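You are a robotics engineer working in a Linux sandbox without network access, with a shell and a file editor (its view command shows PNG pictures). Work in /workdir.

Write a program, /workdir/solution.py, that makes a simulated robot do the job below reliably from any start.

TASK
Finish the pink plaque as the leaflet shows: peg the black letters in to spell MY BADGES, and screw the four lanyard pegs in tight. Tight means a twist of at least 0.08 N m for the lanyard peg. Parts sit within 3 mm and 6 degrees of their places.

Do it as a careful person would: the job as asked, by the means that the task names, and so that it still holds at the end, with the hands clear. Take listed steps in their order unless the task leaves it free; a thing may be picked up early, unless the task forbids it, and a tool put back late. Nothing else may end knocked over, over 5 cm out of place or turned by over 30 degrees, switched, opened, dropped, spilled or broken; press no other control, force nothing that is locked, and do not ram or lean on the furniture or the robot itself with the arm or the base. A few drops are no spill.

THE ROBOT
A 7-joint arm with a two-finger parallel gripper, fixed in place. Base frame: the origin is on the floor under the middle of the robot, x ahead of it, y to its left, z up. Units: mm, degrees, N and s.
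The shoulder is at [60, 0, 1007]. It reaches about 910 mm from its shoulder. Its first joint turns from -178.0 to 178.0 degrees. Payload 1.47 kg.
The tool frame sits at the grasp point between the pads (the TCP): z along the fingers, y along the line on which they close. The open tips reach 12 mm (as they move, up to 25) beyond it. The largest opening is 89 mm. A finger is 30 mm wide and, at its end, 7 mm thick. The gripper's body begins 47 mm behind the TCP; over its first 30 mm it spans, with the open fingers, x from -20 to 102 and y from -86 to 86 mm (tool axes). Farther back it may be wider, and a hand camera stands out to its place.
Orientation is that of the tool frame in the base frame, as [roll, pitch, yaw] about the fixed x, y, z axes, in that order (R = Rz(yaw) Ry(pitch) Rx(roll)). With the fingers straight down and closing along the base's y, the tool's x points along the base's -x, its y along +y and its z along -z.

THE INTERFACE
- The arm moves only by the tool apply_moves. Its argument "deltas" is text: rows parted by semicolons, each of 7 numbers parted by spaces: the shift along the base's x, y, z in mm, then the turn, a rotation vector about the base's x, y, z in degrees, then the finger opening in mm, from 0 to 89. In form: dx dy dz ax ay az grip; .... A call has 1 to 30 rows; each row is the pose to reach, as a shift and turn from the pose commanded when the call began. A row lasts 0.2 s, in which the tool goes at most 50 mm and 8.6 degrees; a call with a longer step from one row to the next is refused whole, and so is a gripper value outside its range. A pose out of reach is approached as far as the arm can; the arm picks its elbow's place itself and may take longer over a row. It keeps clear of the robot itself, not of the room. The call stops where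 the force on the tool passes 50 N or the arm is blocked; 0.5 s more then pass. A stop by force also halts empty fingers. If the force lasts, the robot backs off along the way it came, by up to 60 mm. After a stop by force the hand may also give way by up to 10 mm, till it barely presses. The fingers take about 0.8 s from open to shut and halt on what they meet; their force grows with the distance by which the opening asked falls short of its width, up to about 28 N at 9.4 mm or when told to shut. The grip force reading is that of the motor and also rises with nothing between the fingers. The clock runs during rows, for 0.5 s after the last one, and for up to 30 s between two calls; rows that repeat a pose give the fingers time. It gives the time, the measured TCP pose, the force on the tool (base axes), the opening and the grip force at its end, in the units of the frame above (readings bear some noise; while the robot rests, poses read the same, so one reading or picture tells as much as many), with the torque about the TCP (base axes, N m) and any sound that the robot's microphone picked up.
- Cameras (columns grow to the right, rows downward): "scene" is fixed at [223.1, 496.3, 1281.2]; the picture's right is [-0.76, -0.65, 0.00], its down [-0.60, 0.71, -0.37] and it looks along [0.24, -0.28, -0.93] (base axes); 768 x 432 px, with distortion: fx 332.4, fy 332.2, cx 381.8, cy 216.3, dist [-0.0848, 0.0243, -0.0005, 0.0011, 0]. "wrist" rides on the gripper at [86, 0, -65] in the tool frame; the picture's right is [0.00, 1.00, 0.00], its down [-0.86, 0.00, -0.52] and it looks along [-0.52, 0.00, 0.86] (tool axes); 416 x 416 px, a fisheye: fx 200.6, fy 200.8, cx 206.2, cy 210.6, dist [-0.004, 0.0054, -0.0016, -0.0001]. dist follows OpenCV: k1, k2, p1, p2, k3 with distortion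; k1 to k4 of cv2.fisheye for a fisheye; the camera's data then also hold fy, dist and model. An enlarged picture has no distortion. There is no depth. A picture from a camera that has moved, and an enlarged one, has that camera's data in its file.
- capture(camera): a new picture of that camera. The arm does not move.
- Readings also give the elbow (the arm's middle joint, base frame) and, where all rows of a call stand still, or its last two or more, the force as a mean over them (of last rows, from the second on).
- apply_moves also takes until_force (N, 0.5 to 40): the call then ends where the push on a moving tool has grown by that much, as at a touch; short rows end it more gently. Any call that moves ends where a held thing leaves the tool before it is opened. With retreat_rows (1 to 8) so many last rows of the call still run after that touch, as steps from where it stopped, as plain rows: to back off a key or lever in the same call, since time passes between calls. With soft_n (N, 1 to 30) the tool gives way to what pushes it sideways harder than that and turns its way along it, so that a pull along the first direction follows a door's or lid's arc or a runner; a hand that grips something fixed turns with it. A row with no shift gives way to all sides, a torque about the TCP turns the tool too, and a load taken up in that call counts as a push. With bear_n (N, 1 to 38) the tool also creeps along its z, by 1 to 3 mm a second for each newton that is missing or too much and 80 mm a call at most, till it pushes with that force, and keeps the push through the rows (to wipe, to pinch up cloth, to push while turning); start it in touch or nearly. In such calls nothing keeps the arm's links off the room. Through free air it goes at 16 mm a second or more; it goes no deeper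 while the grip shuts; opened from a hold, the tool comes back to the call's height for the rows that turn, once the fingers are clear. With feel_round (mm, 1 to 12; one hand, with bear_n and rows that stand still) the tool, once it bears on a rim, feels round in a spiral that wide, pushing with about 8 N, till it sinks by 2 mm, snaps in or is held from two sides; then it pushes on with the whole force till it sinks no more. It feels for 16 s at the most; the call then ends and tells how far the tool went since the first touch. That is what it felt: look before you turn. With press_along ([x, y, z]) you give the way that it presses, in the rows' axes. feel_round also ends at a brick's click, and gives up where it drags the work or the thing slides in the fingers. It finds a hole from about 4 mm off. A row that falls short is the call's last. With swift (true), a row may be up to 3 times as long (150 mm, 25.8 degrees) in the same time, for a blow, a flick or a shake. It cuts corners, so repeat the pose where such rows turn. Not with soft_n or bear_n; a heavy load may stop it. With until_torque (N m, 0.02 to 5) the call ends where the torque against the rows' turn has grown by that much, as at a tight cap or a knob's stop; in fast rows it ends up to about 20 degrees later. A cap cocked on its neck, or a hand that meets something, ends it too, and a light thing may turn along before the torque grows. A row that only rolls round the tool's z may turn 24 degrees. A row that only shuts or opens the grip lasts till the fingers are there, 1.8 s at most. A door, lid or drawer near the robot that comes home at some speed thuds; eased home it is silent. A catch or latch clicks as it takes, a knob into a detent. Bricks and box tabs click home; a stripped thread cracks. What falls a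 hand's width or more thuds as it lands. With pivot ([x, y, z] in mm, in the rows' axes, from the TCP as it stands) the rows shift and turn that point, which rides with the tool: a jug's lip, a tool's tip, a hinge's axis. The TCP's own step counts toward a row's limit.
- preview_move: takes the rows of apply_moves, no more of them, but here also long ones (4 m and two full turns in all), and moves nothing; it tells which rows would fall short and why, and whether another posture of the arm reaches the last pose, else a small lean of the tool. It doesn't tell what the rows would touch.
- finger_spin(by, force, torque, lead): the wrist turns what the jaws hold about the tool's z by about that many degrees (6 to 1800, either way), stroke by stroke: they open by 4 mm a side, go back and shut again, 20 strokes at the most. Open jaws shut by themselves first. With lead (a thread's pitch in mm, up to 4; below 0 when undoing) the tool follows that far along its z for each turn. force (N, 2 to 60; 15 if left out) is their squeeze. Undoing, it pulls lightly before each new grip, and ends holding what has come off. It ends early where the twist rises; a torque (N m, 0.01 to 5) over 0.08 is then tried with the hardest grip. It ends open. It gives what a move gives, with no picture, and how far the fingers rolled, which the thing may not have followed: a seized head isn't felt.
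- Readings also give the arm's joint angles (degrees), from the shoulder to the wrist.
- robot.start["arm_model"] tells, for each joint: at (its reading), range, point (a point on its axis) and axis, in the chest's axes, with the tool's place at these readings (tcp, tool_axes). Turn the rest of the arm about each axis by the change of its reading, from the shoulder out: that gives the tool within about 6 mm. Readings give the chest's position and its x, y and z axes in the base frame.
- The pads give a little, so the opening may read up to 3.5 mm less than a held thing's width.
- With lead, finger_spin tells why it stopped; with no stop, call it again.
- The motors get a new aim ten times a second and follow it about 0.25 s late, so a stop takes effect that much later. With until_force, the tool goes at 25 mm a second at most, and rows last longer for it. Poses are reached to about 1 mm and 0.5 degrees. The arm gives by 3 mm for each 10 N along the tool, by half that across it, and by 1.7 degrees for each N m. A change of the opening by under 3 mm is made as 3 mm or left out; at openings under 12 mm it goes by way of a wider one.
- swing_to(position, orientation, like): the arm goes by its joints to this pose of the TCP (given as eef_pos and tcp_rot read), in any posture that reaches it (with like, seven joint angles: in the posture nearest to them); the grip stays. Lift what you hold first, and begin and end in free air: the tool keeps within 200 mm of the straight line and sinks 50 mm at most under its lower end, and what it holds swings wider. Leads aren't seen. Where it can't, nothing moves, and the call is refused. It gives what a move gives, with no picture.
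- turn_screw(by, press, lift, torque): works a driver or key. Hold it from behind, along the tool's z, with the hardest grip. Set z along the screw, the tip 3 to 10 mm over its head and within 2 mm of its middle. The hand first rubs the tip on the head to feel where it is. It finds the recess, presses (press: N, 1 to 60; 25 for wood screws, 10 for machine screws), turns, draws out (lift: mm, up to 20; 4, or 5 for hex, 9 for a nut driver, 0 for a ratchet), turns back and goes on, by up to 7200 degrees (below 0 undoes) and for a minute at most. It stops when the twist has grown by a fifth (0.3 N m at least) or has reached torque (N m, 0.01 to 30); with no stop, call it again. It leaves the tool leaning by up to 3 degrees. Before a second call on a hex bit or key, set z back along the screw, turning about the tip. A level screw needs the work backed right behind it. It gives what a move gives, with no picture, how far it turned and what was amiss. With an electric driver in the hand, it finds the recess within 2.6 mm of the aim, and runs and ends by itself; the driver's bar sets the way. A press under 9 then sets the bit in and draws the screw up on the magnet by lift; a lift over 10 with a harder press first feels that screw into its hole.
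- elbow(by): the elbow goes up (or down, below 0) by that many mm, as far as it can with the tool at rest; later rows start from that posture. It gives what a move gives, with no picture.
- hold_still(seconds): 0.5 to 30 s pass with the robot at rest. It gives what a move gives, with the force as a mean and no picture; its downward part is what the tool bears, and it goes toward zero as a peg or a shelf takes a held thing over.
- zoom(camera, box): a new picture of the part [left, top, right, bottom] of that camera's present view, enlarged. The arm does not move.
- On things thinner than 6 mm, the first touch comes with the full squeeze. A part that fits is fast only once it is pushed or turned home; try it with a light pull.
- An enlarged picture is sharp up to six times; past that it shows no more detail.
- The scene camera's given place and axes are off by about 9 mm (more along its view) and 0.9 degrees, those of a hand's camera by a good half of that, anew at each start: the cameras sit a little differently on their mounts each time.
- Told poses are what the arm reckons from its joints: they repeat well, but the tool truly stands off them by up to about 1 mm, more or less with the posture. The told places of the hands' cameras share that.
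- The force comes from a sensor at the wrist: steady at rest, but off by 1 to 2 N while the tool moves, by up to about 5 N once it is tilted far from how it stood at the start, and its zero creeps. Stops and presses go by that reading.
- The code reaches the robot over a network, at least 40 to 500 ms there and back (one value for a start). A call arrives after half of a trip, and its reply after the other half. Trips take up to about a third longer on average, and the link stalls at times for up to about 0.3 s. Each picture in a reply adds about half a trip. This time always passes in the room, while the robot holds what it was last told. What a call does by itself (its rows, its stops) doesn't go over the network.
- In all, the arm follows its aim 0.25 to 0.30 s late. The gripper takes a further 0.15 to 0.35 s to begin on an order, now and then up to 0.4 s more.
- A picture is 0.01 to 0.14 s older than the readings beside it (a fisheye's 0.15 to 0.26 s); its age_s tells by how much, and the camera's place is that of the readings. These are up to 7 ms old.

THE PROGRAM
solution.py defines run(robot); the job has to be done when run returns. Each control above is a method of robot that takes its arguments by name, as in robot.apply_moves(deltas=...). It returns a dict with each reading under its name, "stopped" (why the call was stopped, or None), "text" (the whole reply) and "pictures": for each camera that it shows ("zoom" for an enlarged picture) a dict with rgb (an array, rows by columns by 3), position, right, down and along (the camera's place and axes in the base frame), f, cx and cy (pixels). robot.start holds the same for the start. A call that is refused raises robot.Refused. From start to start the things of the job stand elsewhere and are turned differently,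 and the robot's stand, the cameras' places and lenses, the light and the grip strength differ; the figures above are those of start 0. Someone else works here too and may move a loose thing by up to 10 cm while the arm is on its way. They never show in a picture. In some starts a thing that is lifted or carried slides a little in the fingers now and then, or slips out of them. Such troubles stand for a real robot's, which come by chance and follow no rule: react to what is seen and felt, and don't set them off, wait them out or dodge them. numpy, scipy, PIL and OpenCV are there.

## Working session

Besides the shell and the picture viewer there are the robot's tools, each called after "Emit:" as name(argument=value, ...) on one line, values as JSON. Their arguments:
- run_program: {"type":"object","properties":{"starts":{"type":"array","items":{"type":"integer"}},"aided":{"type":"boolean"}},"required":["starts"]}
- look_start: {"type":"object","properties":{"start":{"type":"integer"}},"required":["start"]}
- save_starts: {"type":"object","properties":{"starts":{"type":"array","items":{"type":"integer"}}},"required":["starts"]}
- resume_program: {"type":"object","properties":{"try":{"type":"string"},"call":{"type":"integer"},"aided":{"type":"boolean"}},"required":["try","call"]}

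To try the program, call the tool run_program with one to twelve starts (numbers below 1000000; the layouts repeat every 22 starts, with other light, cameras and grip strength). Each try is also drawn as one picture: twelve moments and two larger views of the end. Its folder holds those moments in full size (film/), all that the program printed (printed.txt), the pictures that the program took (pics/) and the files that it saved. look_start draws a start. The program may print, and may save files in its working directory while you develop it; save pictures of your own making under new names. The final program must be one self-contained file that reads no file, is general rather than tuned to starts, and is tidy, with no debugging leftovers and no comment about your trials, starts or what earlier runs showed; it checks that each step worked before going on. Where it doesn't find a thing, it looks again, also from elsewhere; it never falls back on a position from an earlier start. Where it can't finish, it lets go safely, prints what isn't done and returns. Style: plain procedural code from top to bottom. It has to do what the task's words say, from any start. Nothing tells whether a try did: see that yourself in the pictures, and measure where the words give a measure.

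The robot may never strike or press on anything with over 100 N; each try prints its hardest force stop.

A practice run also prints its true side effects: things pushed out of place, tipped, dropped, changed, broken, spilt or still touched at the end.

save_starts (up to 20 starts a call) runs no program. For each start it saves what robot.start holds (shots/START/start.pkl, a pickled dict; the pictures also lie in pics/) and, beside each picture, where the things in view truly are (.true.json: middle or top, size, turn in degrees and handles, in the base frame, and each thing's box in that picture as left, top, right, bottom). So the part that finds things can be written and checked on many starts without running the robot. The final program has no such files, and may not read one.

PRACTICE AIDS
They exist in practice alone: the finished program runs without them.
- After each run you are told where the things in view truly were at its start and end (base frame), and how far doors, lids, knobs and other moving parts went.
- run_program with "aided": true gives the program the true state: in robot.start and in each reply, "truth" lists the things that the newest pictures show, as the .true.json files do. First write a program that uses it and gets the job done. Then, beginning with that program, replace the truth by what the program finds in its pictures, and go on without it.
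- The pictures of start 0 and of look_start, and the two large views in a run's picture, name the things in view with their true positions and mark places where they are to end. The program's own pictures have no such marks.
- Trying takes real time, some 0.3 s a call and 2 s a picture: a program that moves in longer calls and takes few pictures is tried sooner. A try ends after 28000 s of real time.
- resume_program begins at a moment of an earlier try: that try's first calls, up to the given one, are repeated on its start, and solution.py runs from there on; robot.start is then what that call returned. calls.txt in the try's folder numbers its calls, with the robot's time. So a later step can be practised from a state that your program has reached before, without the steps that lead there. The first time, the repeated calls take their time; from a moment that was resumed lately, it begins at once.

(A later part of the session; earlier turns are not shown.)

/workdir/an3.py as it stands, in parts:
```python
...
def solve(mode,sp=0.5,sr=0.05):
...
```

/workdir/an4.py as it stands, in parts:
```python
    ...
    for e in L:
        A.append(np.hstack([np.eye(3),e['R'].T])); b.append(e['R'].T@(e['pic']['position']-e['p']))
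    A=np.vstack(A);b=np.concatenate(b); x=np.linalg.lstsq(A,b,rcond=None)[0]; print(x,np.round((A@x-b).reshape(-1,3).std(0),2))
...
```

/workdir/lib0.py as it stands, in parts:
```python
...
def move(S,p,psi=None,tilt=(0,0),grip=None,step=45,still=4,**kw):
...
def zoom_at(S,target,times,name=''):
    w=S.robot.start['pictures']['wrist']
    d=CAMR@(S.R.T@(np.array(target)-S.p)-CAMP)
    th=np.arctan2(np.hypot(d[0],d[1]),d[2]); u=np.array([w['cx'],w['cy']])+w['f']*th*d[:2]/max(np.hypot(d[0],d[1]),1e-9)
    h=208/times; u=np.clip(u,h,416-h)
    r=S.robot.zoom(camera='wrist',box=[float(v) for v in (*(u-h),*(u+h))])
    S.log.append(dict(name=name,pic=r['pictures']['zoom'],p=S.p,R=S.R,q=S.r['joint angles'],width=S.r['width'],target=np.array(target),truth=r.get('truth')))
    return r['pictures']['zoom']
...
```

View /workdir/v/m.png

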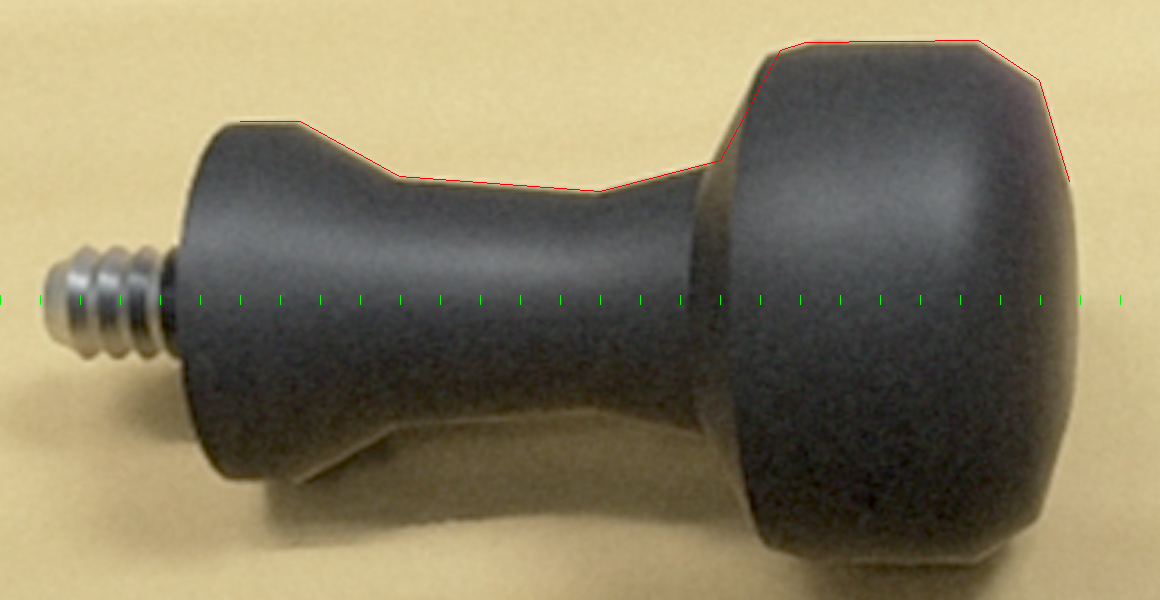

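```bash
mkdir -p /workdir/src; cd /workdir/src; cat > a_head.py <<'E'
"""Pegs the letters MY BADGES into the pink plaque and screws in the four lanyard pegs.

Units are mm, degrees and N. A pose is a pair (R, t) in the base frame. The hand's orientation is
kept as psi, the unwrapped heading of the tool's x (the camera's side), and tilt, the level rotation
vector that leans the fingers away from straight down.
"""
from types import SimpleNamespace

import cv2
import numpy as np
from scipy import ndimage
from scipy.spatial import cKDTree
from scipy.spatial.transform import Rotation

# ---------------------------------------------------------------- the kit


def arc(cx, cy, rx, ry, start, end):
    return [(cx + rx * np.cos(a), cy + ry * np.sin(a)) for a in np.radians(np.linspace(start, end, 33))]


# A letter is a union of round-ended strokes and serifs; its frame lies on its back face.
STROKE, SERIF, THICK, DOWEL = 5.8, 3.8, 12.0, 8.0
GLYPHS = {
    "M": ([[(-18, -20), (-18, 20), (0, -8), (18, 20), (18, -20)]],
          [[(-22, -22), (-13, -22)], [(13, -22), (22, -22)]]),
    "Y": ([[(-15, 20), (0, 0), (15, 20)], [(0, 0), (0, -20)]],
          [[(-20, 22), (-10, 22)], [(10, 22), (20, 22)], [(-7, -22), (7, -22)]]),
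    "B": ([[(0, 1), (0, 20)] + arc(15, 10.5, 9.5, 9.5, 90, -90),
           arc(16, -9.5, 10.5, 10.5, 90, -90) + [(0, -20), (0, 1), (16, 1)]],
          [[(-5, 21), (0, 21)], [(-5, -21), (0, -21)]]),
    "A": ([[(-16, -20), (0, 20), (16, -20)], [(-9, -8), (9, -8)]],
          [[(-21, -22), (-11, -22)], [(11, -22), (21, -22)]]),
    "D": ([[(0, 20)] + arc(11, 0, 17, 20, 90, -90) + [(0, -20), (0, 20)]],
          [[(-5, 21), (0, 21)], [(-5, -21), (0, -21)]]),
    "G": ([arc(0, 0, 17, 20, 45, 335) + [(16, -2), (4, -2)]],
          [[(13, 20), (13, 12)]]),
    "E": ([[(24, 20), (0, 20), (0, -20), (24, -20)], [(0, 0), (20, 0)]],
          [[(-6, 21), (0, 21)], [(-6, -21), (0, -21)], [(27, 21), (27, 14)], [(27, -21), (27, -13)]]),
    "S": ([arc(0, 10, 12, 10, 25, 262) + arc(0, -10, 12.5, 10, 80, -155)],
          [[(12, 20), (12, 12)], [(-13, -20), (-13, -12)]]),
}
DOWELS = {"M": [(-18, 12), (18, -12)], "Y": [(-12, 16), (0, -16)], "B": [(0, 14), (0, -14)],
          "A": [(-14, -15), (0, 17)], "D": [(0, -14), (28, 0)], "G": [(-17, 0), (14, -2)],
          "E": [(0, 16), (20, -20)], "S": [(0, 20), (0, -20)]}

# The plaque's frame lies in the middle of its face, x along the words.
PLAQUE_SIZE = (531, 154, 19)
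SEATS = {name: np.array([x, 26.0, 0]) for name, x in zip("MYBADGES", (-183, -127, -67, -4, 36, 98, 136, 191))}
INSERTS = np.array([(x, -42.0, 0) for x in (-165, -55, 55, 165)])
# Each hole's dark bore begins under a small countersink.
HOLES = np.array([SEATS[name] + (x, y, -0.85) for name in SEATS for x, y in DOWELS[name]])
MARKS = np.vstack([HOLES, INSERTS])

# The lanyard peg's frame lies under its foot, z towards the head; the profile is (height, radius).
PEG_PROFILE = np.array([(0, 0), (0, 8.95), (3, 8.95), (8, 6.15), (18, 5.45), (24, 6.95), (27, 12.45),
                        (28.5, 12.95), (37, 12.95), (40, 10.95), (41.5, 5.95), (42, 0)])
STUD, PITCH, HEAD = 8.0, 1.5, 32.5

STRIP_SIZE, BLOCK_SIZE = (586, 76, 16), (86, 86, 16)
STRIP_HOLES = np.array([(-271.5, -3), (-240.7, 0), (-191.8, 16.1), (-197.8, -11.3), (-113.8, 19.4),
                        (-104.3, -19.4), (-52.9, 13.6), (-19.7, -14), (21.7, 13.4), (48.3, -18),
                        (100.7, 17.4), (107, -16.1), (170.5, -16), (196.6, 1.4), (238.6, -11.6), (259.5, 16.5)])
BLOCK_HOLES = np.array([(-25.0, -25), (-25, 25), (25, -25), (25, 25)])

# ---------------------------------------------------------------- the robot

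SHOULDER = np.array([60.0, 0, 1007])
CAMERA_AT = np.array([86.3, 0, -64.6])
CAMERA_AXES = np.array([[0, 1, 0], [-0.8565, 0, -0.5161], [-0.5161, 0, 0.8565]]).T
UP = np.array([0, 0, 1.0])
BENCH_HEIGHT = 740.0  # only for the first look; the height is then measured


class Setback(Exception):
    """A step did not work out."""


# ---------------------------------------------------------------- geometry


def turn(vector):
    return Rotation.from_rotvec(np.asarray(vector, float), degrees=True).as_matrix()


def turn_of(R):
    return Rotation.from_matrix(R).as_rotvec(degrees=True)


def about_z(angle):
    c, s = np.cos(np.radians(angle)), np.sin(np.radians(angle))
    return np.array([[c, -s, 0], [s, c, 0], [0, 0, 1]])


def norm(v):
    return np.linalg.norm(v, axis=-1)


def unit(v):
    return v / np.maximum(norm(v), 1e-9)[..., None]


def wrap(angle):
    return (angle + 180) % 360 - 180


def heading(v):
    return np.degrees(np.arctan2(v[1], v[0]))


def angle_between(a, b):
    return np.degrees(np.arctan2(norm(np.cross(a, b)), a @ b))


def turn_onto(a, b):
    """The shortest rotation vector that takes direction a to b."""
    return unit(np.cross(a, b)) * angle_between(a, b)


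def to_world(pose, X):
    return X @ pose[0].T + pose[1]


def to_local(pose, X):
    return (X - pose[1]) @ pose[0]


def compose(a, b):
    return a[0] @ b[0], a[0] @ b[1] + a[1]


def invert(pose):
    return pose[0].T, -pose[0].T @ pose[1]


def tool_axes(psi, tilt=(0, 0)):
    return turn([tilt[0], tilt[1], 0]) @ about_z(psi) @ np.diag([1.0, -1, -1])


def psi_and_tilt(R, near):
    tilt = turn_onto(-UP, R[:, 2])
    return near + wrap(heading(turn(-tilt) @ R[:, 0]) - near), tilt[:2]


def gauss_newton(residuals, x, robust, rounds=6):
    """Least squares; the first `robust` residuals lose weight beyond 2.5."""
    x = np.array(x, float)
    for k in range(rounds):
        r = residuals(x)
        J = np.array([(residuals(x + 1e-3 * e) - r) / 1e-3 for e in np.eye(len(x))]).T
        w = np.ones(len(r))
        if k >= 2:
            w[:robust] = 1 / np.sqrt(1 + (r[:robust] / 2.5) ** 2)
        x += np.linalg.lstsq(J * w[:, None], -r * w, rcond=None)[0]
    return x, residuals(x)[:robust]


E
cat > b_shapes.py <<'E'
# ---------------------------------------------------------------- shapes of the parts

GRID = 0.25
PEG = "lanyard peg"


def stroke_distance(strokes, P):
    start, along = strokes[:, :2], strokes[:, 2:4] - strokes[:, :2]
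    w = P[:, None] - start
    t = np.clip((w * along).sum(-1) / np.maximum((along ** 2).sum(-1), 1e-9), 0, 1)
    return (norm(w - t[..., None] * along) - strokes[:, 4]).min(1)


def letter_shape(name):
    strokes = np.array([(*a, *b, radius) for lines, radius in zip(GLYPHS[name], (STROKE, SERIF))
                        for line in lines for a, b in zip(line, line[1:])], float)
    g = np.arange(-45, 45.01, GRID)
    solid = np.array([stroke_distance(strokes, np.column_stack([g, np.full(len(g), y)])) < 0 for y in g])
    loops = cv2.findContours(solid.astype(np.uint8), cv2.RETR_LIST, cv2.CHAIN_APPROX_NONE)[0]
    rim = np.vstack([loop[::2, 0] for loop in loops]) * GRID - 45
    for _ in range(3):
        d = stroke_distance(strokes, rim)
        normals = unit(np.column_stack([stroke_distance(strokes, rim + e) - d for e in 1e-3 * np.eye(2)]))
        rim = rim - d[:, None] * normals
    face = np.argwhere(solid[::12, ::12])[:, ::-1] * 12 * GRID - 45
    cloud = np.vstack([np.column_stack([rim[::4], np.full(len(rim[::4]), z)]) for z in (0, 4, 8, THICK)]
                      + [np.column_stack([face, np.full(len(face), THICK)])])
    middle = np.append((rim.min(0) + rim.max(0)) / 2, THICK / 2)
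    return SimpleNamespace(name=name, solid=solid, rim=rim, normals=normals, cloud=cloud, middle=middle)


def peg_shape():
    rim, normals = [], []
    sides = unit(np.diff(PEG_PROFILE, axis=0)) @ [[0, 1], [-1, 0]]
    for k, side in enumerate(sides):
        a, b = PEG_PROFILE[k], PEG_PROFILE[k + 1]
        for t in np.linspace(0, 1, int(norm(b - a) / 0.7) + 2)[1:-1]:
            rim.append(a + t * (b - a))
            normals.append(side)
        if k + 1 < len(sides):
            start, sweep = heading(side), wrap(heading(sides[k + 1]) - heading(side))
            for angle in np.radians(start - np.arange(0, -sweep, 3.0)):
                rim.append(b)
                normals.append((np.cos(angle), np.sin(angle)))
    rings = [(h, np.interp(h, *PEG_PROFILE[1:].T)) for h in (0, 3, 8, 14, 20, 24, 27, 31, 34, 37, 40, 41.5)]
    cloud = np.array([about_z(a) @ (r, 0, h) for h, r in rings + [(-4, 3), (-STUD, 3)] for a in range(0, 360, 20)])
    return SimpleNamespace(name=PEG, rim=np.array(rim), normals=np.array(normals), cloud=cloud,
                           middle=np.array([0, 0, 24.0]))


SHAPES = {name: letter_shape(name) for name in GLYPHS}
SHAPES[PEG] = peg_shape()


def contains(shape, X):
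    z = X[..., 2]
    if shape.name == PEG:
        return (z > 0) & (np.hypot(X[..., 0], X[..., 1]) < np.interp(z, *PEG_PROFILE[1:].T))
    cell = np.clip(np.rint((X[..., :2] + 45) / GRID).astype(int), 0, len(shape.solid) - 1)
    return (z > 0.3) & (z < THICK - 0.5) & shape.solid[cell[..., 1], cell[..., 0]]


def rays_meet(shape, eye, X):
    """Whether the lines from eye through the points X meet the shape (all in its frame)."""
    d = unit(X - eye)
    if shape.name == PEG:
        t = (d @ (shape.middle - eye))[:, None] + np.linspace(-26, 26, 36)
    else:
        t = (np.linspace(0.4, THICK - 0.6, 8) - eye[2]) / np.where(abs(d[:, 2:]) < 1e-3, 1e-3, d[:, 2:])
    return contains(shape, eye + t[..., None] * d[:, None]).any(1)


def outline(shape, eye, every=1):
    """Points of the shape's outline as seen from eye, with the outward direction at each."""
    rim, n = shape.rim[::every], shape.normals[::every]
    if shape.name == PEG:
        (h, r), (nh, nr) = rim.T, n.T
        c = (r + nh * (h - eye[2]) / np.maximum(nr, 1e-6)) / max(norm(eye[:2]), 1e-6)
        seen = abs(c) < 1
        a = np.radians(heading(eye)) + np.concatenate([np.arccos(c[seen]), -np.arccos(c[seen])])
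        h, r, nh, nr = (np.tile(v[seen], 2) for v in (h, r, nh, nr))
        X = np.column_stack([r * np.cos(a), r * np.sin(a), h])
        out = np.column_stack([nr * np.cos(a), nr * np.sin(a), nh])
    else:
        flat = np.column_stack([n, np.zeros(len(n))])
        X = np.column_stack([rim, np.full(len(rim), THICK / 2)])
        out = unit(np.cross(np.cross(UP, flat), X - eye))
        out *= np.sign((out * flat).sum(1))[:, None]
        bevels = np.array([(-0.7, THICK), (0, THICK - 0.7), (0, 0.5), (-0.5, 0)])
        inset, z = bevels[(np.column_stack([(out * flat).sum(1), out[:, 2]]) @ bevels.T).argmax(1)].T
        X = np.column_stack([rim + inset[:, None] * n, z])
        edge_on = np.flatnonzero(abs((unit(rim - eye[:2]) * n).sum(1)) < 0.07)[:30]
        X = np.vstack([X] + [np.column_stack([rim[edge_on], np.full(len(edge_on), z)]) for z in (2, 6, 10)])
        out = np.vstack([out] + 3 * [flat[edge_on]])
    free = ~rays_meet(shape, eye, X + 0.4 * out) & ~rays_meet(shape, eye, X + 1.5 * out)
    return X[free], out[free]


def fingertip(opening):
    """How far the tips reach beyond the TCP; the fingers swing on 55 mm links."""
    return np.sqrt(55 ** 2 - (opening / 2 - 8.94) ** 2) - 30.04


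def hand_boxes(opening):
    """The hand as boxes (low corner, high corner) in the tool frame."""
    w, tip = opening / 2, fingertip(opening)
    finger = [((-15, w, tip - 20), (15, w + 7, tip)), ((-15, w, tip - 40), (15, w + 14, tip - 20)),
              ((-17, w, tip - 75), (17, w + 30, tip - 40))]
    other = [((lo[0], -hi[1], lo[2]), (hi[0], -lo[1], hi[2])) for lo, hi in finger]
    body = [((-20, -w - 42, -80), (20, w + 42, -47)), ((20, -22, -115), (104, 22, -47)),
            ((-42, -62, -170), (42, 62, -77)), ((-50, -50, -290), (50, 50, -170))]
    return np.array(finger + other + body, float)


E
cat > c_arm.py <<'E'
# ---------------------------------------------------------------- moving the arm


def bearing(p):
    return heading(p - SHOULDER)


def stretch(R, p):
    """The distance from shoulder to wrist at this tool pose; the arm is straight at 649."""
    d = p - 247 * R[..., 2] - SHOULDER
    along = (d * R[..., 2]).sum(-1)
    return np.hypot(along, np.sqrt(np.maximum((d * d).sum(-1) - along ** 2, 0)) - 76)


def joints_for(S, p, psi, tilt):
    """Joint angles with the elbow straight up for this tool pose, or None if there are none."""
    arm, R = S.arm, tool_axes(psi, tilt)
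    if not 250 < stretch(R, p) < 642:
        return None
    wrist = p - 247 * R[:, 2]
    side = bearing(wrist)
    lean = np.degrees(np.arcsin(R[:2, 2] @ unit((wrist - SHOULDER)[:2])))
    q = np.array([side, 25, 0, 100, 0, 55 - lean, side - psi])
    for _ in range(40):
        frame, axes, points = (np.eye(3), np.zeros(3)), [], []
        for axis, point, angle in zip(arm.axes, arm.points, q - arm.at):
            axes.append(frame[0] @ axis)
            points.append(to_world(frame, point))
            spin = turn(axis * angle)
            frame = compose(frame, (spin, point - spin @ point))
        now = compose(frame, arm.tool)
        error = np.concatenate([(p - now[1]) / 5, turn_of(R @ now[0].T)])
        if norm(error) < 0.05:
            return q if np.all((q > arm.limits[:, 0] + 6) & (q < arm.limits[:, 1] - 6)) else None
        J = np.hstack([np.cross(axes, now[1] - np.array(points)) * np.pi / 900, axes]).T
        J[:, 2] = 0
        step = J.T @ np.linalg.solve(J @ J.T + 1e-3 * np.eye(6), error)
        q = q + step * min(1, 25 / abs(step).max())
    return None


def note(S, reply):
    S.reply = reply
    S.p = np.array(reply["eef_pos"], float)
    S.R = Rotation.from_euler("xyz", reply["tcp_rot"], degrees=True).as_matrix()
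    S.psi, S.tilt = psi_and_tilt(S.R, S.psi)
    S.force = np.array(reply["ft_force"], float)
    return reply


def send(S, rows, **options):
    """Runs rows of (shift, turn) with the present grip."""
    text = ";".join(" ".join(f"{v:.3f}" for v in (*shift, *spin, S.grip)) for shift, spin in rows)
    return note(S, S.robot.apply_moves(deltas=text, **options))


def rest(S, rows=3):
    return send(S, rows * [(np.zeros(3), np.zeros(3))])


def set_grip(S, opening):
    S.grip = float(np.clip(opening, 0, 89))
    return rest(S, 4)


def glide(S, p, R=None, step=25.0, settle=3, **options):
    """A short straight move."""
    shift, spin = p - S.p, np.zeros(3) if R is None else turn_of(R @ S.R.T)
    n = int(np.clip(np.ceil(max(norm(shift) / step, norm(spin) / 6)), 1, 30 - settle))
    return send(S, [(shift * min(k / n, 1), spin * min(k / n, 1)) for k in range(1, n + settle + 1)], **options)


def swing(S, p, psi, tilt):
    q = joints_for(S, p, psi, tilt)
    if q is None:
        raise Setback("a pose is out of reach")
    angles = Rotation.from_matrix(tool_axes(psi, tilt)).as_euler("xyz", degrees=True)
    reply = S.robot.swing_to(position=p.tolist(), orientation=angles.tolist(), like=q.tolist())
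    S.psi = psi
    return note(S, reply)


E
cat > d_see.py <<'E'
# ---------------------------------------------------------------- pictures


def mount_camera(S, view):
    """Sets a wrist view's true pose from the tool's pose and the measured mounting."""
    R, p = view.tool
    view.pose = R @ CAMERA_AXES @ turn(S.mount[3:]), p + R @ (CAMERA_AT + S.mount[:3])
    return view


def make_view(picture):
    rgb = np.asarray(picture["rgb"], np.float32)
    axes = np.array([picture["right"], picture["down"], picture["along"]], float).T
    # Wood and pink paint score high in `warm`; the black parts score low even where they shine.
    warm = cv2.GaussianBlur(rgb[..., 0] - 0.7 * rgb[..., 1:].min(2), (0, 0), 0.7)
    return SimpleNamespace(rgb=rgb, grey=rgb @ np.float32([0.3, 0.59, 0.11]),
                           warm=warm / max(np.percentile(warm, 85), 30), f=float(picture["f"]),
                           centre=np.array([picture["cx"], picture["cy"]], float),
                           pose=(Rotation.from_matrix(axes).as_matrix(), np.array(picture["position"], float)),
                           tool=None, opening=None)


def look(S, target, radius):
    """An enlarged wrist picture of a ball round the target."""
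    lens = S.robot.start["pictures"]["wrist"]
    d = to_local(mount_camera(S, SimpleNamespace(tool=(S.R, S.p))).pose, target)
    pixel = (lens["cx"], lens["cy"]) + lens["f"] * np.arctan2(norm(d[:2]), d[2]) * unit(d[:2])
    size = np.array(lens["rgb"].shape[1::-1])
    half = np.clip(lens["f"] * np.arctan(radius / norm(d)) * 1.1, size[0] / 12, size[0] / 3)
    pixel = np.clip(pixel, half + 15, size - half - 15)
    reply = S.robot.zoom(camera="wrist", box=[*(pixel - half).tolist(), *(pixel + half).tolist()])
    view = make_view(reply["pictures"]["zoom"])
    view.tool, view.opening = (view.pose[0] @ CAMERA_AXES.T, S.p), S.reply["width"]
    return mount_camera(S, view)


def project(view, X):
    Y = to_local(view.pose, X)
    return Y[..., :2] / np.maximum(Y[..., 2:], 1e-3) * view.f + view.centre


def onto_plane(view, pixels, z):
    R, eye = view.pose
    d = np.column_stack([(pixels - view.centre) / view.f, np.ones(len(pixels))]) @ R.T
    return eye + d * ((z - eye[2]) / np.minimum(d[:, 2], -1e-3))[:, None]


def sample(image, pixels):
    pixels = np.clip(pixels, -9, 9999).astype(np.float32)
    return cv2.remap(image, pixels[..., 0], pixels[..., 1], cv2.INTER_LINEAR, borderMode=cv2.BORDER_REPLICATE)


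def in_sight(view, X):
    """Whether points lie inside the picture and not in line with the fingers."""
    pixels = project(view, X)
    seen = np.all((pixels > 2) & (pixels < np.array(view.grey.shape[::-1]) - 3), axis=-1)
    if view.tool is None:
        return seen
    if not hasattr(view, "fingers"):
        view.fingers = np.zeros(view.grey.shape, np.uint8)
        for box in hand_boxes(view.opening)[:7] + [[-1.2] * 3, [1.2] * 3]:
            corners = project(view, to_world(view.tool, np.stack(np.meshgrid(*box.T), -1).reshape(-1, 3)))
            cv2.fillConvexPoly(view.fingers, cv2.convexHull(np.int32(np.clip(corners, -1e5, 1e5))), 1)
    cell = np.clip(pixels, 0, np.array(view.grey.shape[::-1]) - 1).astype(int)
    return seen & (view.fingers[cell[..., 1], cell[..., 0]] == 0)


def plan_grid(centre, half, cell):
    """A level square grid of points round a centre."""
    g = np.arange(-half, half + cell / 2, cell)
    x, y = np.meshgrid(g, g)
    return np.stack([x, y, 0 * x], -1) + centre


# ---------------------------------------------------------------- fitting shapes to pictures


def edge_offsets(view, X, out, reach):
    """How far outward of each point the picture turns from black to background, and if it does."""
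    pixel = norm(X.mean(0) - view.pose[1]) / view.f
    step = max(reach / 14, pixel / 2)
    k = max(2, int(round(1.6 * pixel / step)))
    n = int(np.ceil(reach / step)) + k
    s = np.arange(-n, n + 1) * step
    pixels = project(view, X[:, None] + s[:, None] * out[:, None])
    warm, grey = sample(view.warm, pixels), sample(view.grey, pixels)
    inner, outer = warm[:, :-2 * k], warm[:, 2 * k:]
    rise = np.log((grey[:, 2 * k:] + 12) / (grey[:, :-2 * k] + 12))
    edge = (inner < 0.42) & (outer > 0.3) & (outer > inner + 0.15) & (rise > 0.3)
    strength = np.where(edge, np.minimum(rise, 1.2) * (1 - 0.6 * abs(s[k:-k]) / s[-k - 1]), 0)
    around = strength.argmax(1)[:, None] + np.arange(-k, 3 * k)
    around = np.clip(around, 0, len(s) - 2)
    slope = np.take_along_axis(np.diff(grey, axis=1), around, 1)
    slope = np.maximum(slope - 0.35 * slope.max(1, keepdims=True), 0) + 1e-9
    return (slope * (s[around] + step / 2)).sum(1) / slope.sum(1), edge.any(1)


def fit_shape(shape, pose, views, reaches=(5, 4, 3, 2, 1.5, 1, 0.7, 0.7), every=1):
    """Draws the shape's outline onto the edges in the views.

    Returns the pose and the share of the outline that then lies on an edge."""
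    share = 0.0
    for reach in reaches:
        rows, offsets, close, total = [], [], 0, 0
        for view in views:
            X, out = outline(shape, to_local(pose, view.pose[1]), every)
            seen = in_sight(view, to_world(pose, X)) & in_sight(view, to_world(pose, X + reach * out))
            if seen.sum() < 8:
                continue
            X, out = X[seen], out[seen]
            offset, found = edge_offsets(view, to_world(pose, X), out @ pose[0].T, reach)
            rows.append(np.hstack([out, np.cross(X - shape.middle, out) / 25])[found])
            offsets.append(offset[found])
            close += (found & (abs(offset) < 0.15 + 0.5 * norm(pose[1] - view.pose[1]) / view.f)).sum()
            total += len(X)
        if sum(map(len, offsets)) < 15:
            return pose, 0.0
        J, e, x = np.vstack(rows), np.concatenate(offsets), np.zeros(6)
        for _ in range(4):
            w = 1 / (1 + ((e - J @ x) / (0.25 * reach)) ** 2)
            x = np.linalg.solve((J.T * w) @ J + (0.002 * reach ** 2 * w.sum() / 4 + 0.01) * np.eye(6), J.T @ (w * e))
        spin = turn(np.degrees(x[3:] / 25))
        pose, share = compose(pose, (spin, x[:3] + shape.middle - spin @ shape.middle)), close / total
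    return pose, share


# ---------------------------------------------------------------- the plaque


def pinkness(view):
    r, g, b = cv2.GaussianBlur(view.rgb, (0, 0), 0.6).transpose(2, 0, 1)
    return (r + b - 2 * g) / (r + g + b + 30) * 1.5, (r > 70) & (b > 0.5 * r) & (r > g)


def pink_mask(view):
    level, plausible = pinkness(view)
    return (level > 0.11) & plausible


def find_marks(view, z):
    """Pixels of the holes and brass inserts that the pink face encloses, and which are inserts."""
    level, pink = pinkness(view)[0], pink_mask(view)
    labels, _ = ndimage.label(ndimage.binary_fill_holes(pink) & ~pink)
    pixels, brass = [], []
    for k, box in enumerate(ndimage.find_objects(labels), 1):
        box = tuple(slice(max(s.start - 6, 0), s.stop + 6) for s in box)
        blob, red = labels[box] == k, view.rgb[box][..., 0]
        if not 8 < blob.sum() < 20000:
            continue
        near = ndimage.distance_transform_edt(~blob)
        ring = (near > 3) & (near < 6) & pink[box]
        if ring.sum() < 0.7 * ((near > 3) & (near < 6)).sum():
            continue
        paint = np.median(red[ring])
        is_brass = np.percentile(red[ndimage.binary_erosion(blob) | (blob & (blob.sum() < 30))], 80) > 0.55 * paint
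        if is_brass:
            weight = np.clip(2 - 3 * level[box] / np.median(level[box][ring]), 0, 1)
            weight[ndimage.binary_erosion(blob)] = 1
        else:
            weight = np.clip(2 - 3 * red / paint, 0, 1)
        weight = weight * (near < 3)
        rows, columns = np.nonzero(weight)
        if len(rows) < 6:
            continue
        flat = onto_plane(view, np.column_stack([columns + box[1].start, rows + box[0].start]), z)[:, :2]
        narrow, wide = 4 * np.sqrt(np.maximum(np.linalg.eigvalsh(np.cov(flat.T, aweights=weight[rows, columns])), 0))
        if wide < 1.6 * narrow and (7 < wide < 13 if is_brass else 3.5 < wide < 7.5):
            row, column = ndimage.center_of_mass(weight)
            pixels.append((column + box[1].start, row + box[0].start))
            brass.append(is_brass)
    return np.array(pixels).reshape(-1, 2), np.array(brass, bool)


def level_fit(pattern, points):
    """The level pose that takes the pattern's points nearest to the given ones."""
    a, b = pattern[:, :2] - pattern[:, :2].mean(0), points[:, :2] - points[:, :2].mean(0)
    R = about_z(np.degrees(np.arctan2((a[:, 0] * b[:, 1] - a[:, 1] * b[:, 0]).sum(), (a * b).sum())))
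    return R, np.append(points[:, :2].mean(0) - R[:2, :2] @ pattern[:, :2].mean(0), points[:, 2].mean())


def match_pattern(pattern, points, tolerance, accept=lambda pose: True):
    """The level pose that lays most of the pattern on the points, with the pairs (point, pattern)."""
    best, pairs, score = None, np.zeros((0, 2), int), 0
    tree = cKDTree(pattern[:, :2])
    spans = norm(pattern[:, None, :2] - pattern[:, :2])
    for i, j in zip(*np.triu_indices(len(points), 1)):
        span = norm(points[i, :2] - points[j, :2])
        for a, b in np.argwhere((abs(spans - span) < tolerance + 0.03 * span) & (20 < spans) & (spans < 240)):
            pose = level_fit(pattern[[a, b]], points[[i, j]])
            if not accept(pose):
                continue
            for gate in (2 * tolerance, tolerance):
                d, nearest = tree.query(to_local(pose, points)[:, :2])
                hit = np.flatnonzero(d < gate)
                if len(hit) >= 2:
                    pose = level_fit(pattern[nearest[hit]], points[hit])
            value = (1 - (d[hit] / tolerance) ** 2 / 2).sum()
            if value > score and len(hit) >= 2:
                best, pairs, score = pose, np.column_stack([hit, nearest[hit]]), value
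        if len(pairs) >= max(6, 0.7 * len(points)):
            break
    return best, pairs


def calibrate(S, sightings):
    """Finds the camera's mounting and the plaque's pose from marks seen in several views."""
    R0, t0 = S.plaque
    count = 2 * sum(len(marks) for _, marks, _ in sightings)

    def residuals(x):
        S.mount, S.plaque = x[:6], (about_z(x[9]) @ R0, t0 + x[6:9])
        wobble, errors = x[10:].reshape(-1, 6), []
        for (view, marks, pixels), w in zip(sightings, wobble):
            R, eye = mount_camera(S, view).pose
            view.pose = turn(w[3:]) @ R, eye + w[:3]
            errors.append((project(view, to_world(S.plaque, MARKS[marks])) - pixels).ravel() / 0.15)
        return np.concatenate(errors + [(wobble / np.repeat([0.2, 0.03], 3)).ravel(), x[:6] / np.repeat([8, 1], 3)])

    x, errors = gauss_newton(residuals, np.concatenate([S.mount, np.zeros(4 + 6 * len(sightings))]), count)
    return np.percentile(abs(errors), 80) < 3 and abs(x[10:].reshape(-1, 6)[:, :3]).max() < 1.2


E
cd ..; cat > core.py <<'E'
import glob,os
_d=os.path.dirname(os.path.abspath(__file__))
exec(compile(''.join(open(f).read() for f in sorted(glob.glob(_d+'/src/[a-y]_*.py'))),'core_cat','exec'))
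E
cat > t1.py <<'E'
import time; t0=time.time()
from core import *
import pickle
print('import',time.time()-t0)
runs={2:([538,353],138),3:([617,358],-44),16:([529,418],-43)}
def vw(S,e):
    v=make_view(e['pic']); v.tool=(v.pose[0]@CAMERA_AXES.T,e['p']); v.opening=e['width']; return mount_camera(S,v)
for s,(c,yaw) in runs.items():
    L=pickle.load(open(f'runs/006_start{s}/log.pkl','rb')); S=SimpleNamespace(mount=np.zeros(6),plaque=(about_z(yaw),np.array([*c,759.])))
    sg=[]; t0=time.time()
    for e in [e for e in L if e['name']=='plq'][::2]:
        v=vw(S,e); px,br=find_marks(v,759); X=onto_plane(v,px,759)
        pose,pairs=match_pattern(MARKS,X,2.5,lambda p:norm(p[1]-S.plaque[1])<30 and abs(wrap(heading(p[0][:,0])-yaw))<10)
        print((len(px),int(br.sum()),len(pairs)),end=' ')
        if len(pairs)>=3: sg.append((v,pairs[:,1],px[pairs[:,0]]))
    print(calibrate(S,sg),np.round(S.mount,2),np.round(S.plaque[1],2),time.time()-t0)
    th={}
    for e in L:
        if 'thing' in e: th.setdefault((e['name'],tuple(e['thing']['centre'])),[]).append(e)
    for (n,c),E in th.items():
        if n=='peg': continue
        sh=SHAPES[n.upper()]; R=about_z(E[0]['thing']['yaw']); pose=(R,np.array(c)-[0,0,2]-R@[*sh.middle[:2],0])
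        V=[vw(S,e) for e in E]; t0=time.time()
        bad=compose(pose,(turn([10,-8,6]),np.array([2,-2,1.])))
        p,q=fit_shape(sh,bad,V[:2]); dt=time.time()-t0
        p1,q1=fit_shape(sh,p,V[1:2]); d=compose(invert(p),p1)
        print(n,np.round(p[1]-pose[1],2),np.round(turn_of(p[0]@R.T),2),round(q,2),'single',np.round(p1[1]-p[1],2),np.round(turn_of(d[0]),2),round(q1,2),round(dt,3))
E
python3 t1.py
```

```text
import 2.3152270317077637
(5, 1, 5) (5, 1, 5) (7, 2, 7) (7, 1, 7) (5, 1, 5) (6, 1, 6) (8, 0, 6) (6, 1, 6) (5, 1, 5) (2, 0, 2) (2, 0, 2) (3, 1, 3) True [ 8.11 -0.57  3.91  0.49  0.74 -0.62] [537.56 353.48 759.04] 0.38487672805786133
m [ 0.05 -0.16  0.21] [-0.11 -0.12 -0.01] 0.98 single [-0.18  0.46 -0.49] [0.13 0.21 0.04] 0.98 0.032
y [-0.63 -0.01  0.13] [0.   0.11 0.04] 0.96 single [-0.04  0.22 -0.18] [0.05 0.21 0.18] 1.0 0.026
a [-0.6  -0.31  0.63] [0.24 0.19 0.09] 0.99 single [ 0.22  0.41 -0.41] [ 0.17 -0.22 -0.12] 0.99 0.026
d [-0.43  0.48  0.11] [ 0.21  0.49 -0.1 ] 0.89 single [-0.1   0.22 -0.23] [ 0.27 -0.5   0.08] 1.0 0.03
g [ 0.53 -0.8   0.38] [ 0.12 -0.03 -0.42] 0.86 single [-0.18  0.16 -0.19] [-0.09 -0.12 -0.01] 0.76 0.029
s [ 0.36 -0.59  0.07] [-0.01 -0.09 -0.09] 0.95 single [-0.13  0.44 -0.38] [0.17 0.03 0.03] 0.87 0.027
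(5, 1, 5) (6, 1, 5) (8, 1, 5) (8, 1, 5) (6, 1, 6) (5, 1, 5) (8, 2, 4) (6, 1, 5) (6, 0, 4) (1, 0, 0) (1, 0, 0) (3, 1, 3) True [ 0.46 -0.52 -7.59 -0.02 -0.39  0.12] [616.52 358.11 759.05] 0.4447314739227295
m [-0.25 -0.    0.2 ] [-0.07  0.07 -0.25] 0.91 single [-0.05  0.4  -0.39] [-0.01  0.08  0.01] 0.81 0.032
b [-0.62  0.12 -0.28] [ 0.03 -0.06 -0.12] 0.97 single [ 0.05 -0.1   0.1 ] [-0.2  -0.04  0.1 ] 0.94 0.032
a [-0.46  0.36 -0.48] [ 0.07  0.26 -0.07] 0.99 single [ 0.05  0.28 -0.29] [ 0.09 -0.11 -0.01] 0.99 0.032
g [-0.63  0.34 -0.07] [-0.14 -0.07 -0.11] 0.87 single [-0.18  0.18 -0.25] [-0.19  0.03  0.04] 0.77 0.036
e [ 0.26  0.38 -0.16] [ 0.01  0.13 -0.07] 0.99 single [ 0.05  0.12 -0.14] [ 0.05 -0.07 -0.02] 0.98 0.032
s [-0.57 -0.45 -0.13] [ 0.28 -0.07  0.37] 0.8 single [-0.    0.22 -0.16] [-0.21 -0.35  0.05] 0.62 0.028
(5, 1, 5) (6, 1, 6) (7, 1, 7) (8, 2, 8) (5, 1, 5) (5, 1, 5) (5, 2, 5) (6, 1, 6) (6, 1, 6) (1, 0, 0) (1, 0, 0) (3, 1, 3) True [-0.07  0.56  1.59  0.01 -0.03  0.07] [529.15 418.   758.16] 0.3623335361480713
m [ 0.29 -0.49 -0.8 ] [-0.14 -0.02 -0.03] 1.0 single [-0.04  0.17 -0.17] [0.01 0.06 0.03] 1.0 0.035
a [-0.27  0.34 -1.04] [0.04 0.41 0.12] 0.88 single [ 0.25  0.76 -0.8 ] [0.29 0.36 0.1 ] 0.92 0.028
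g [ 0.11 -0.39 -0.98] [ 0.94 -0.78 -0.22] 0.7 single [ 0.15  0.36 -0.1 ] [-1.19 -0.7  -0.24] 0.72 0.033
e [-0.46 -0.28 -0.27] [-0.25  0.28  0.01] 0.98 single [-0.03  0.63 -0.61] [ 0.39 -0.14 -0.07] 1.0 0.033
s [ 0.1   0.21 -0.61] [-0.5  -0.83 -0.02] 0.94 single [ 0.    0.44 -0.43] [0.01 0.91 0.02] 0.99 0.033
```

```bash
cd /workdir; cat > dbg.py <<'E'
from core import *
def overlay(view,items,reach=0.7,scale=1,gamma=0.7):
    im=np.ascontiguousarray((255*(view.rgb/255)**gamma).astype(np.uint8)); im=cv2.resize(im,None,fx=scale,fy=scale,interpolation=cv2.INTER_CUBIC)
    for shape,pose in items:
        X,out=outline(shape,to_local(pose,view.pose[1]))
        if len(X)==0: continue
        W=to_world(pose,X); seen=in_sight(view,W)&in_sight(view,to_world(pose,X+reach*out))
        off,found=edge_offsets(view,W,out@pose[0].T,reach); tol=0.15+0.5*norm(pose[1]-view.pose[1])/view.f
        for u,s,f,o in zip(project(view,W),seen,found,off):
            col=(0,0,255) if not s else (255,0,0) if not f else (0,255,0) if abs(o)<tol else (255,255,0)
            cv2.circle(im,tuple(int(round((a+.5)*scale-.5)) for a in u),1 if scale>1 else 0,col,-1)
    return im
def sheet(ims,path,cols=4):
    h=max(i.shape[0] for i in ims); w=max(i.shape[1] for i in ims); cols=min(cols,len(ims))
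    M=np.zeros((h*((len(ims)+cols-1)//cols),w*cols,3),np.uint8)
    for k,i in enumerate(ims): M[k//cols*h:k//cols*h+i.shape[0],k%cols*w:k%cols*w+i.shape[1]]=i
    cv2.imwrite(path,M[...,::-1])
def vw(S,e):
    v=make_view(e['pic']); v.tool=(v.pose[0]@CAMERA_AXES.T,e['p']); v.opening=e['width']; return mount_camera(S,v)
E
cat > t2.py <<'E'
from dbg import *
import core,pickle
HE={2:[8.23,-0.73,4.6,0.53,0.76,-0.57],3:[0.84,-0.41,-7.14,-0.04,-0.41,0.1],16:[0.22,0.57,1.36,0,-0.02,0.03]}
ims=[]
for gam in (1,1.5,2.2):
  D=[]
  for s in HE:
    L=pickle.load(open(f'runs/006_start{s}/log.pkl','rb')); S=SimpleNamespace(mount=np.array(HE[s])-[0.3,0,0.4,0,0,0]); th={}; dd=[]
    for e in L:
        if 'thing' in e: th.setdefault((e['name'],tuple(e['thing']['centre'])),[]).append(e)
    for (n,c),E in th.items():
        if n=='peg': continue
        sh=SHAPES[n.upper()]; R=about_z(E[0]['thing']['yaw']); pose=(R,np.array(c)-[0,0,2]-R@[*sh.middle[:2],0])
        V=[vw(S,e) for e in E]
        for v in V: v.grey=(255*(v.grey/255)**gam).astype(np.float32) if gam==1 else (np.float32(255*(v.grey/255)**gam)*2)
        p,q=fit_shape(sh,pose,V)
        for v in V[1:]:
            p1,q1=fit_shape(sh,p,[v],(1,.7,.7)); d=to_world(p1,sh.middle)-to_world(p,sh.middle); dd.append((d@unit(p[1]-v.pose[1]),q1,norm(turn_of(p1[0]@p[0].T))))
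            if gam==1 and s==16 and n in 'ga' and len(ims)<6: ims.append(overlay(v,[(sh,p1)],scale=1.4))
    dd=np.array(dd); print(gam,s,np.round(dd.mean(0),2),np.round(dd.std(0),2))
sheet(ims,'v/m.png',3)
E
python3 t2.py
```

```text
1 2 [0.29 0.89 0.15] [0.19 0.12 0.1 ]
1 3 [0.29 0.84 0.28] [0.18 0.12 0.18]
1 16 [0.42 0.94 0.27] [0.26 0.08 0.33]
1.5 2 [0.03 0.89 0.16] [0.17 0.11 0.12]
1.5 3 [0.04 0.84 0.28] [0.14 0.12 0.16]
1.5 16 [0.15 0.93 0.26] [0.18 0.08 0.31]
2.2 2 [-0.22  0.88  0.21] [0.18 0.11 0.15]
2.2 3 [-0.22  0.84  0.3 ] [0.13 0.12 0.16]
2.2 16 [-0.13  0.93  0.33] [0.15 0.08 0.29]
```

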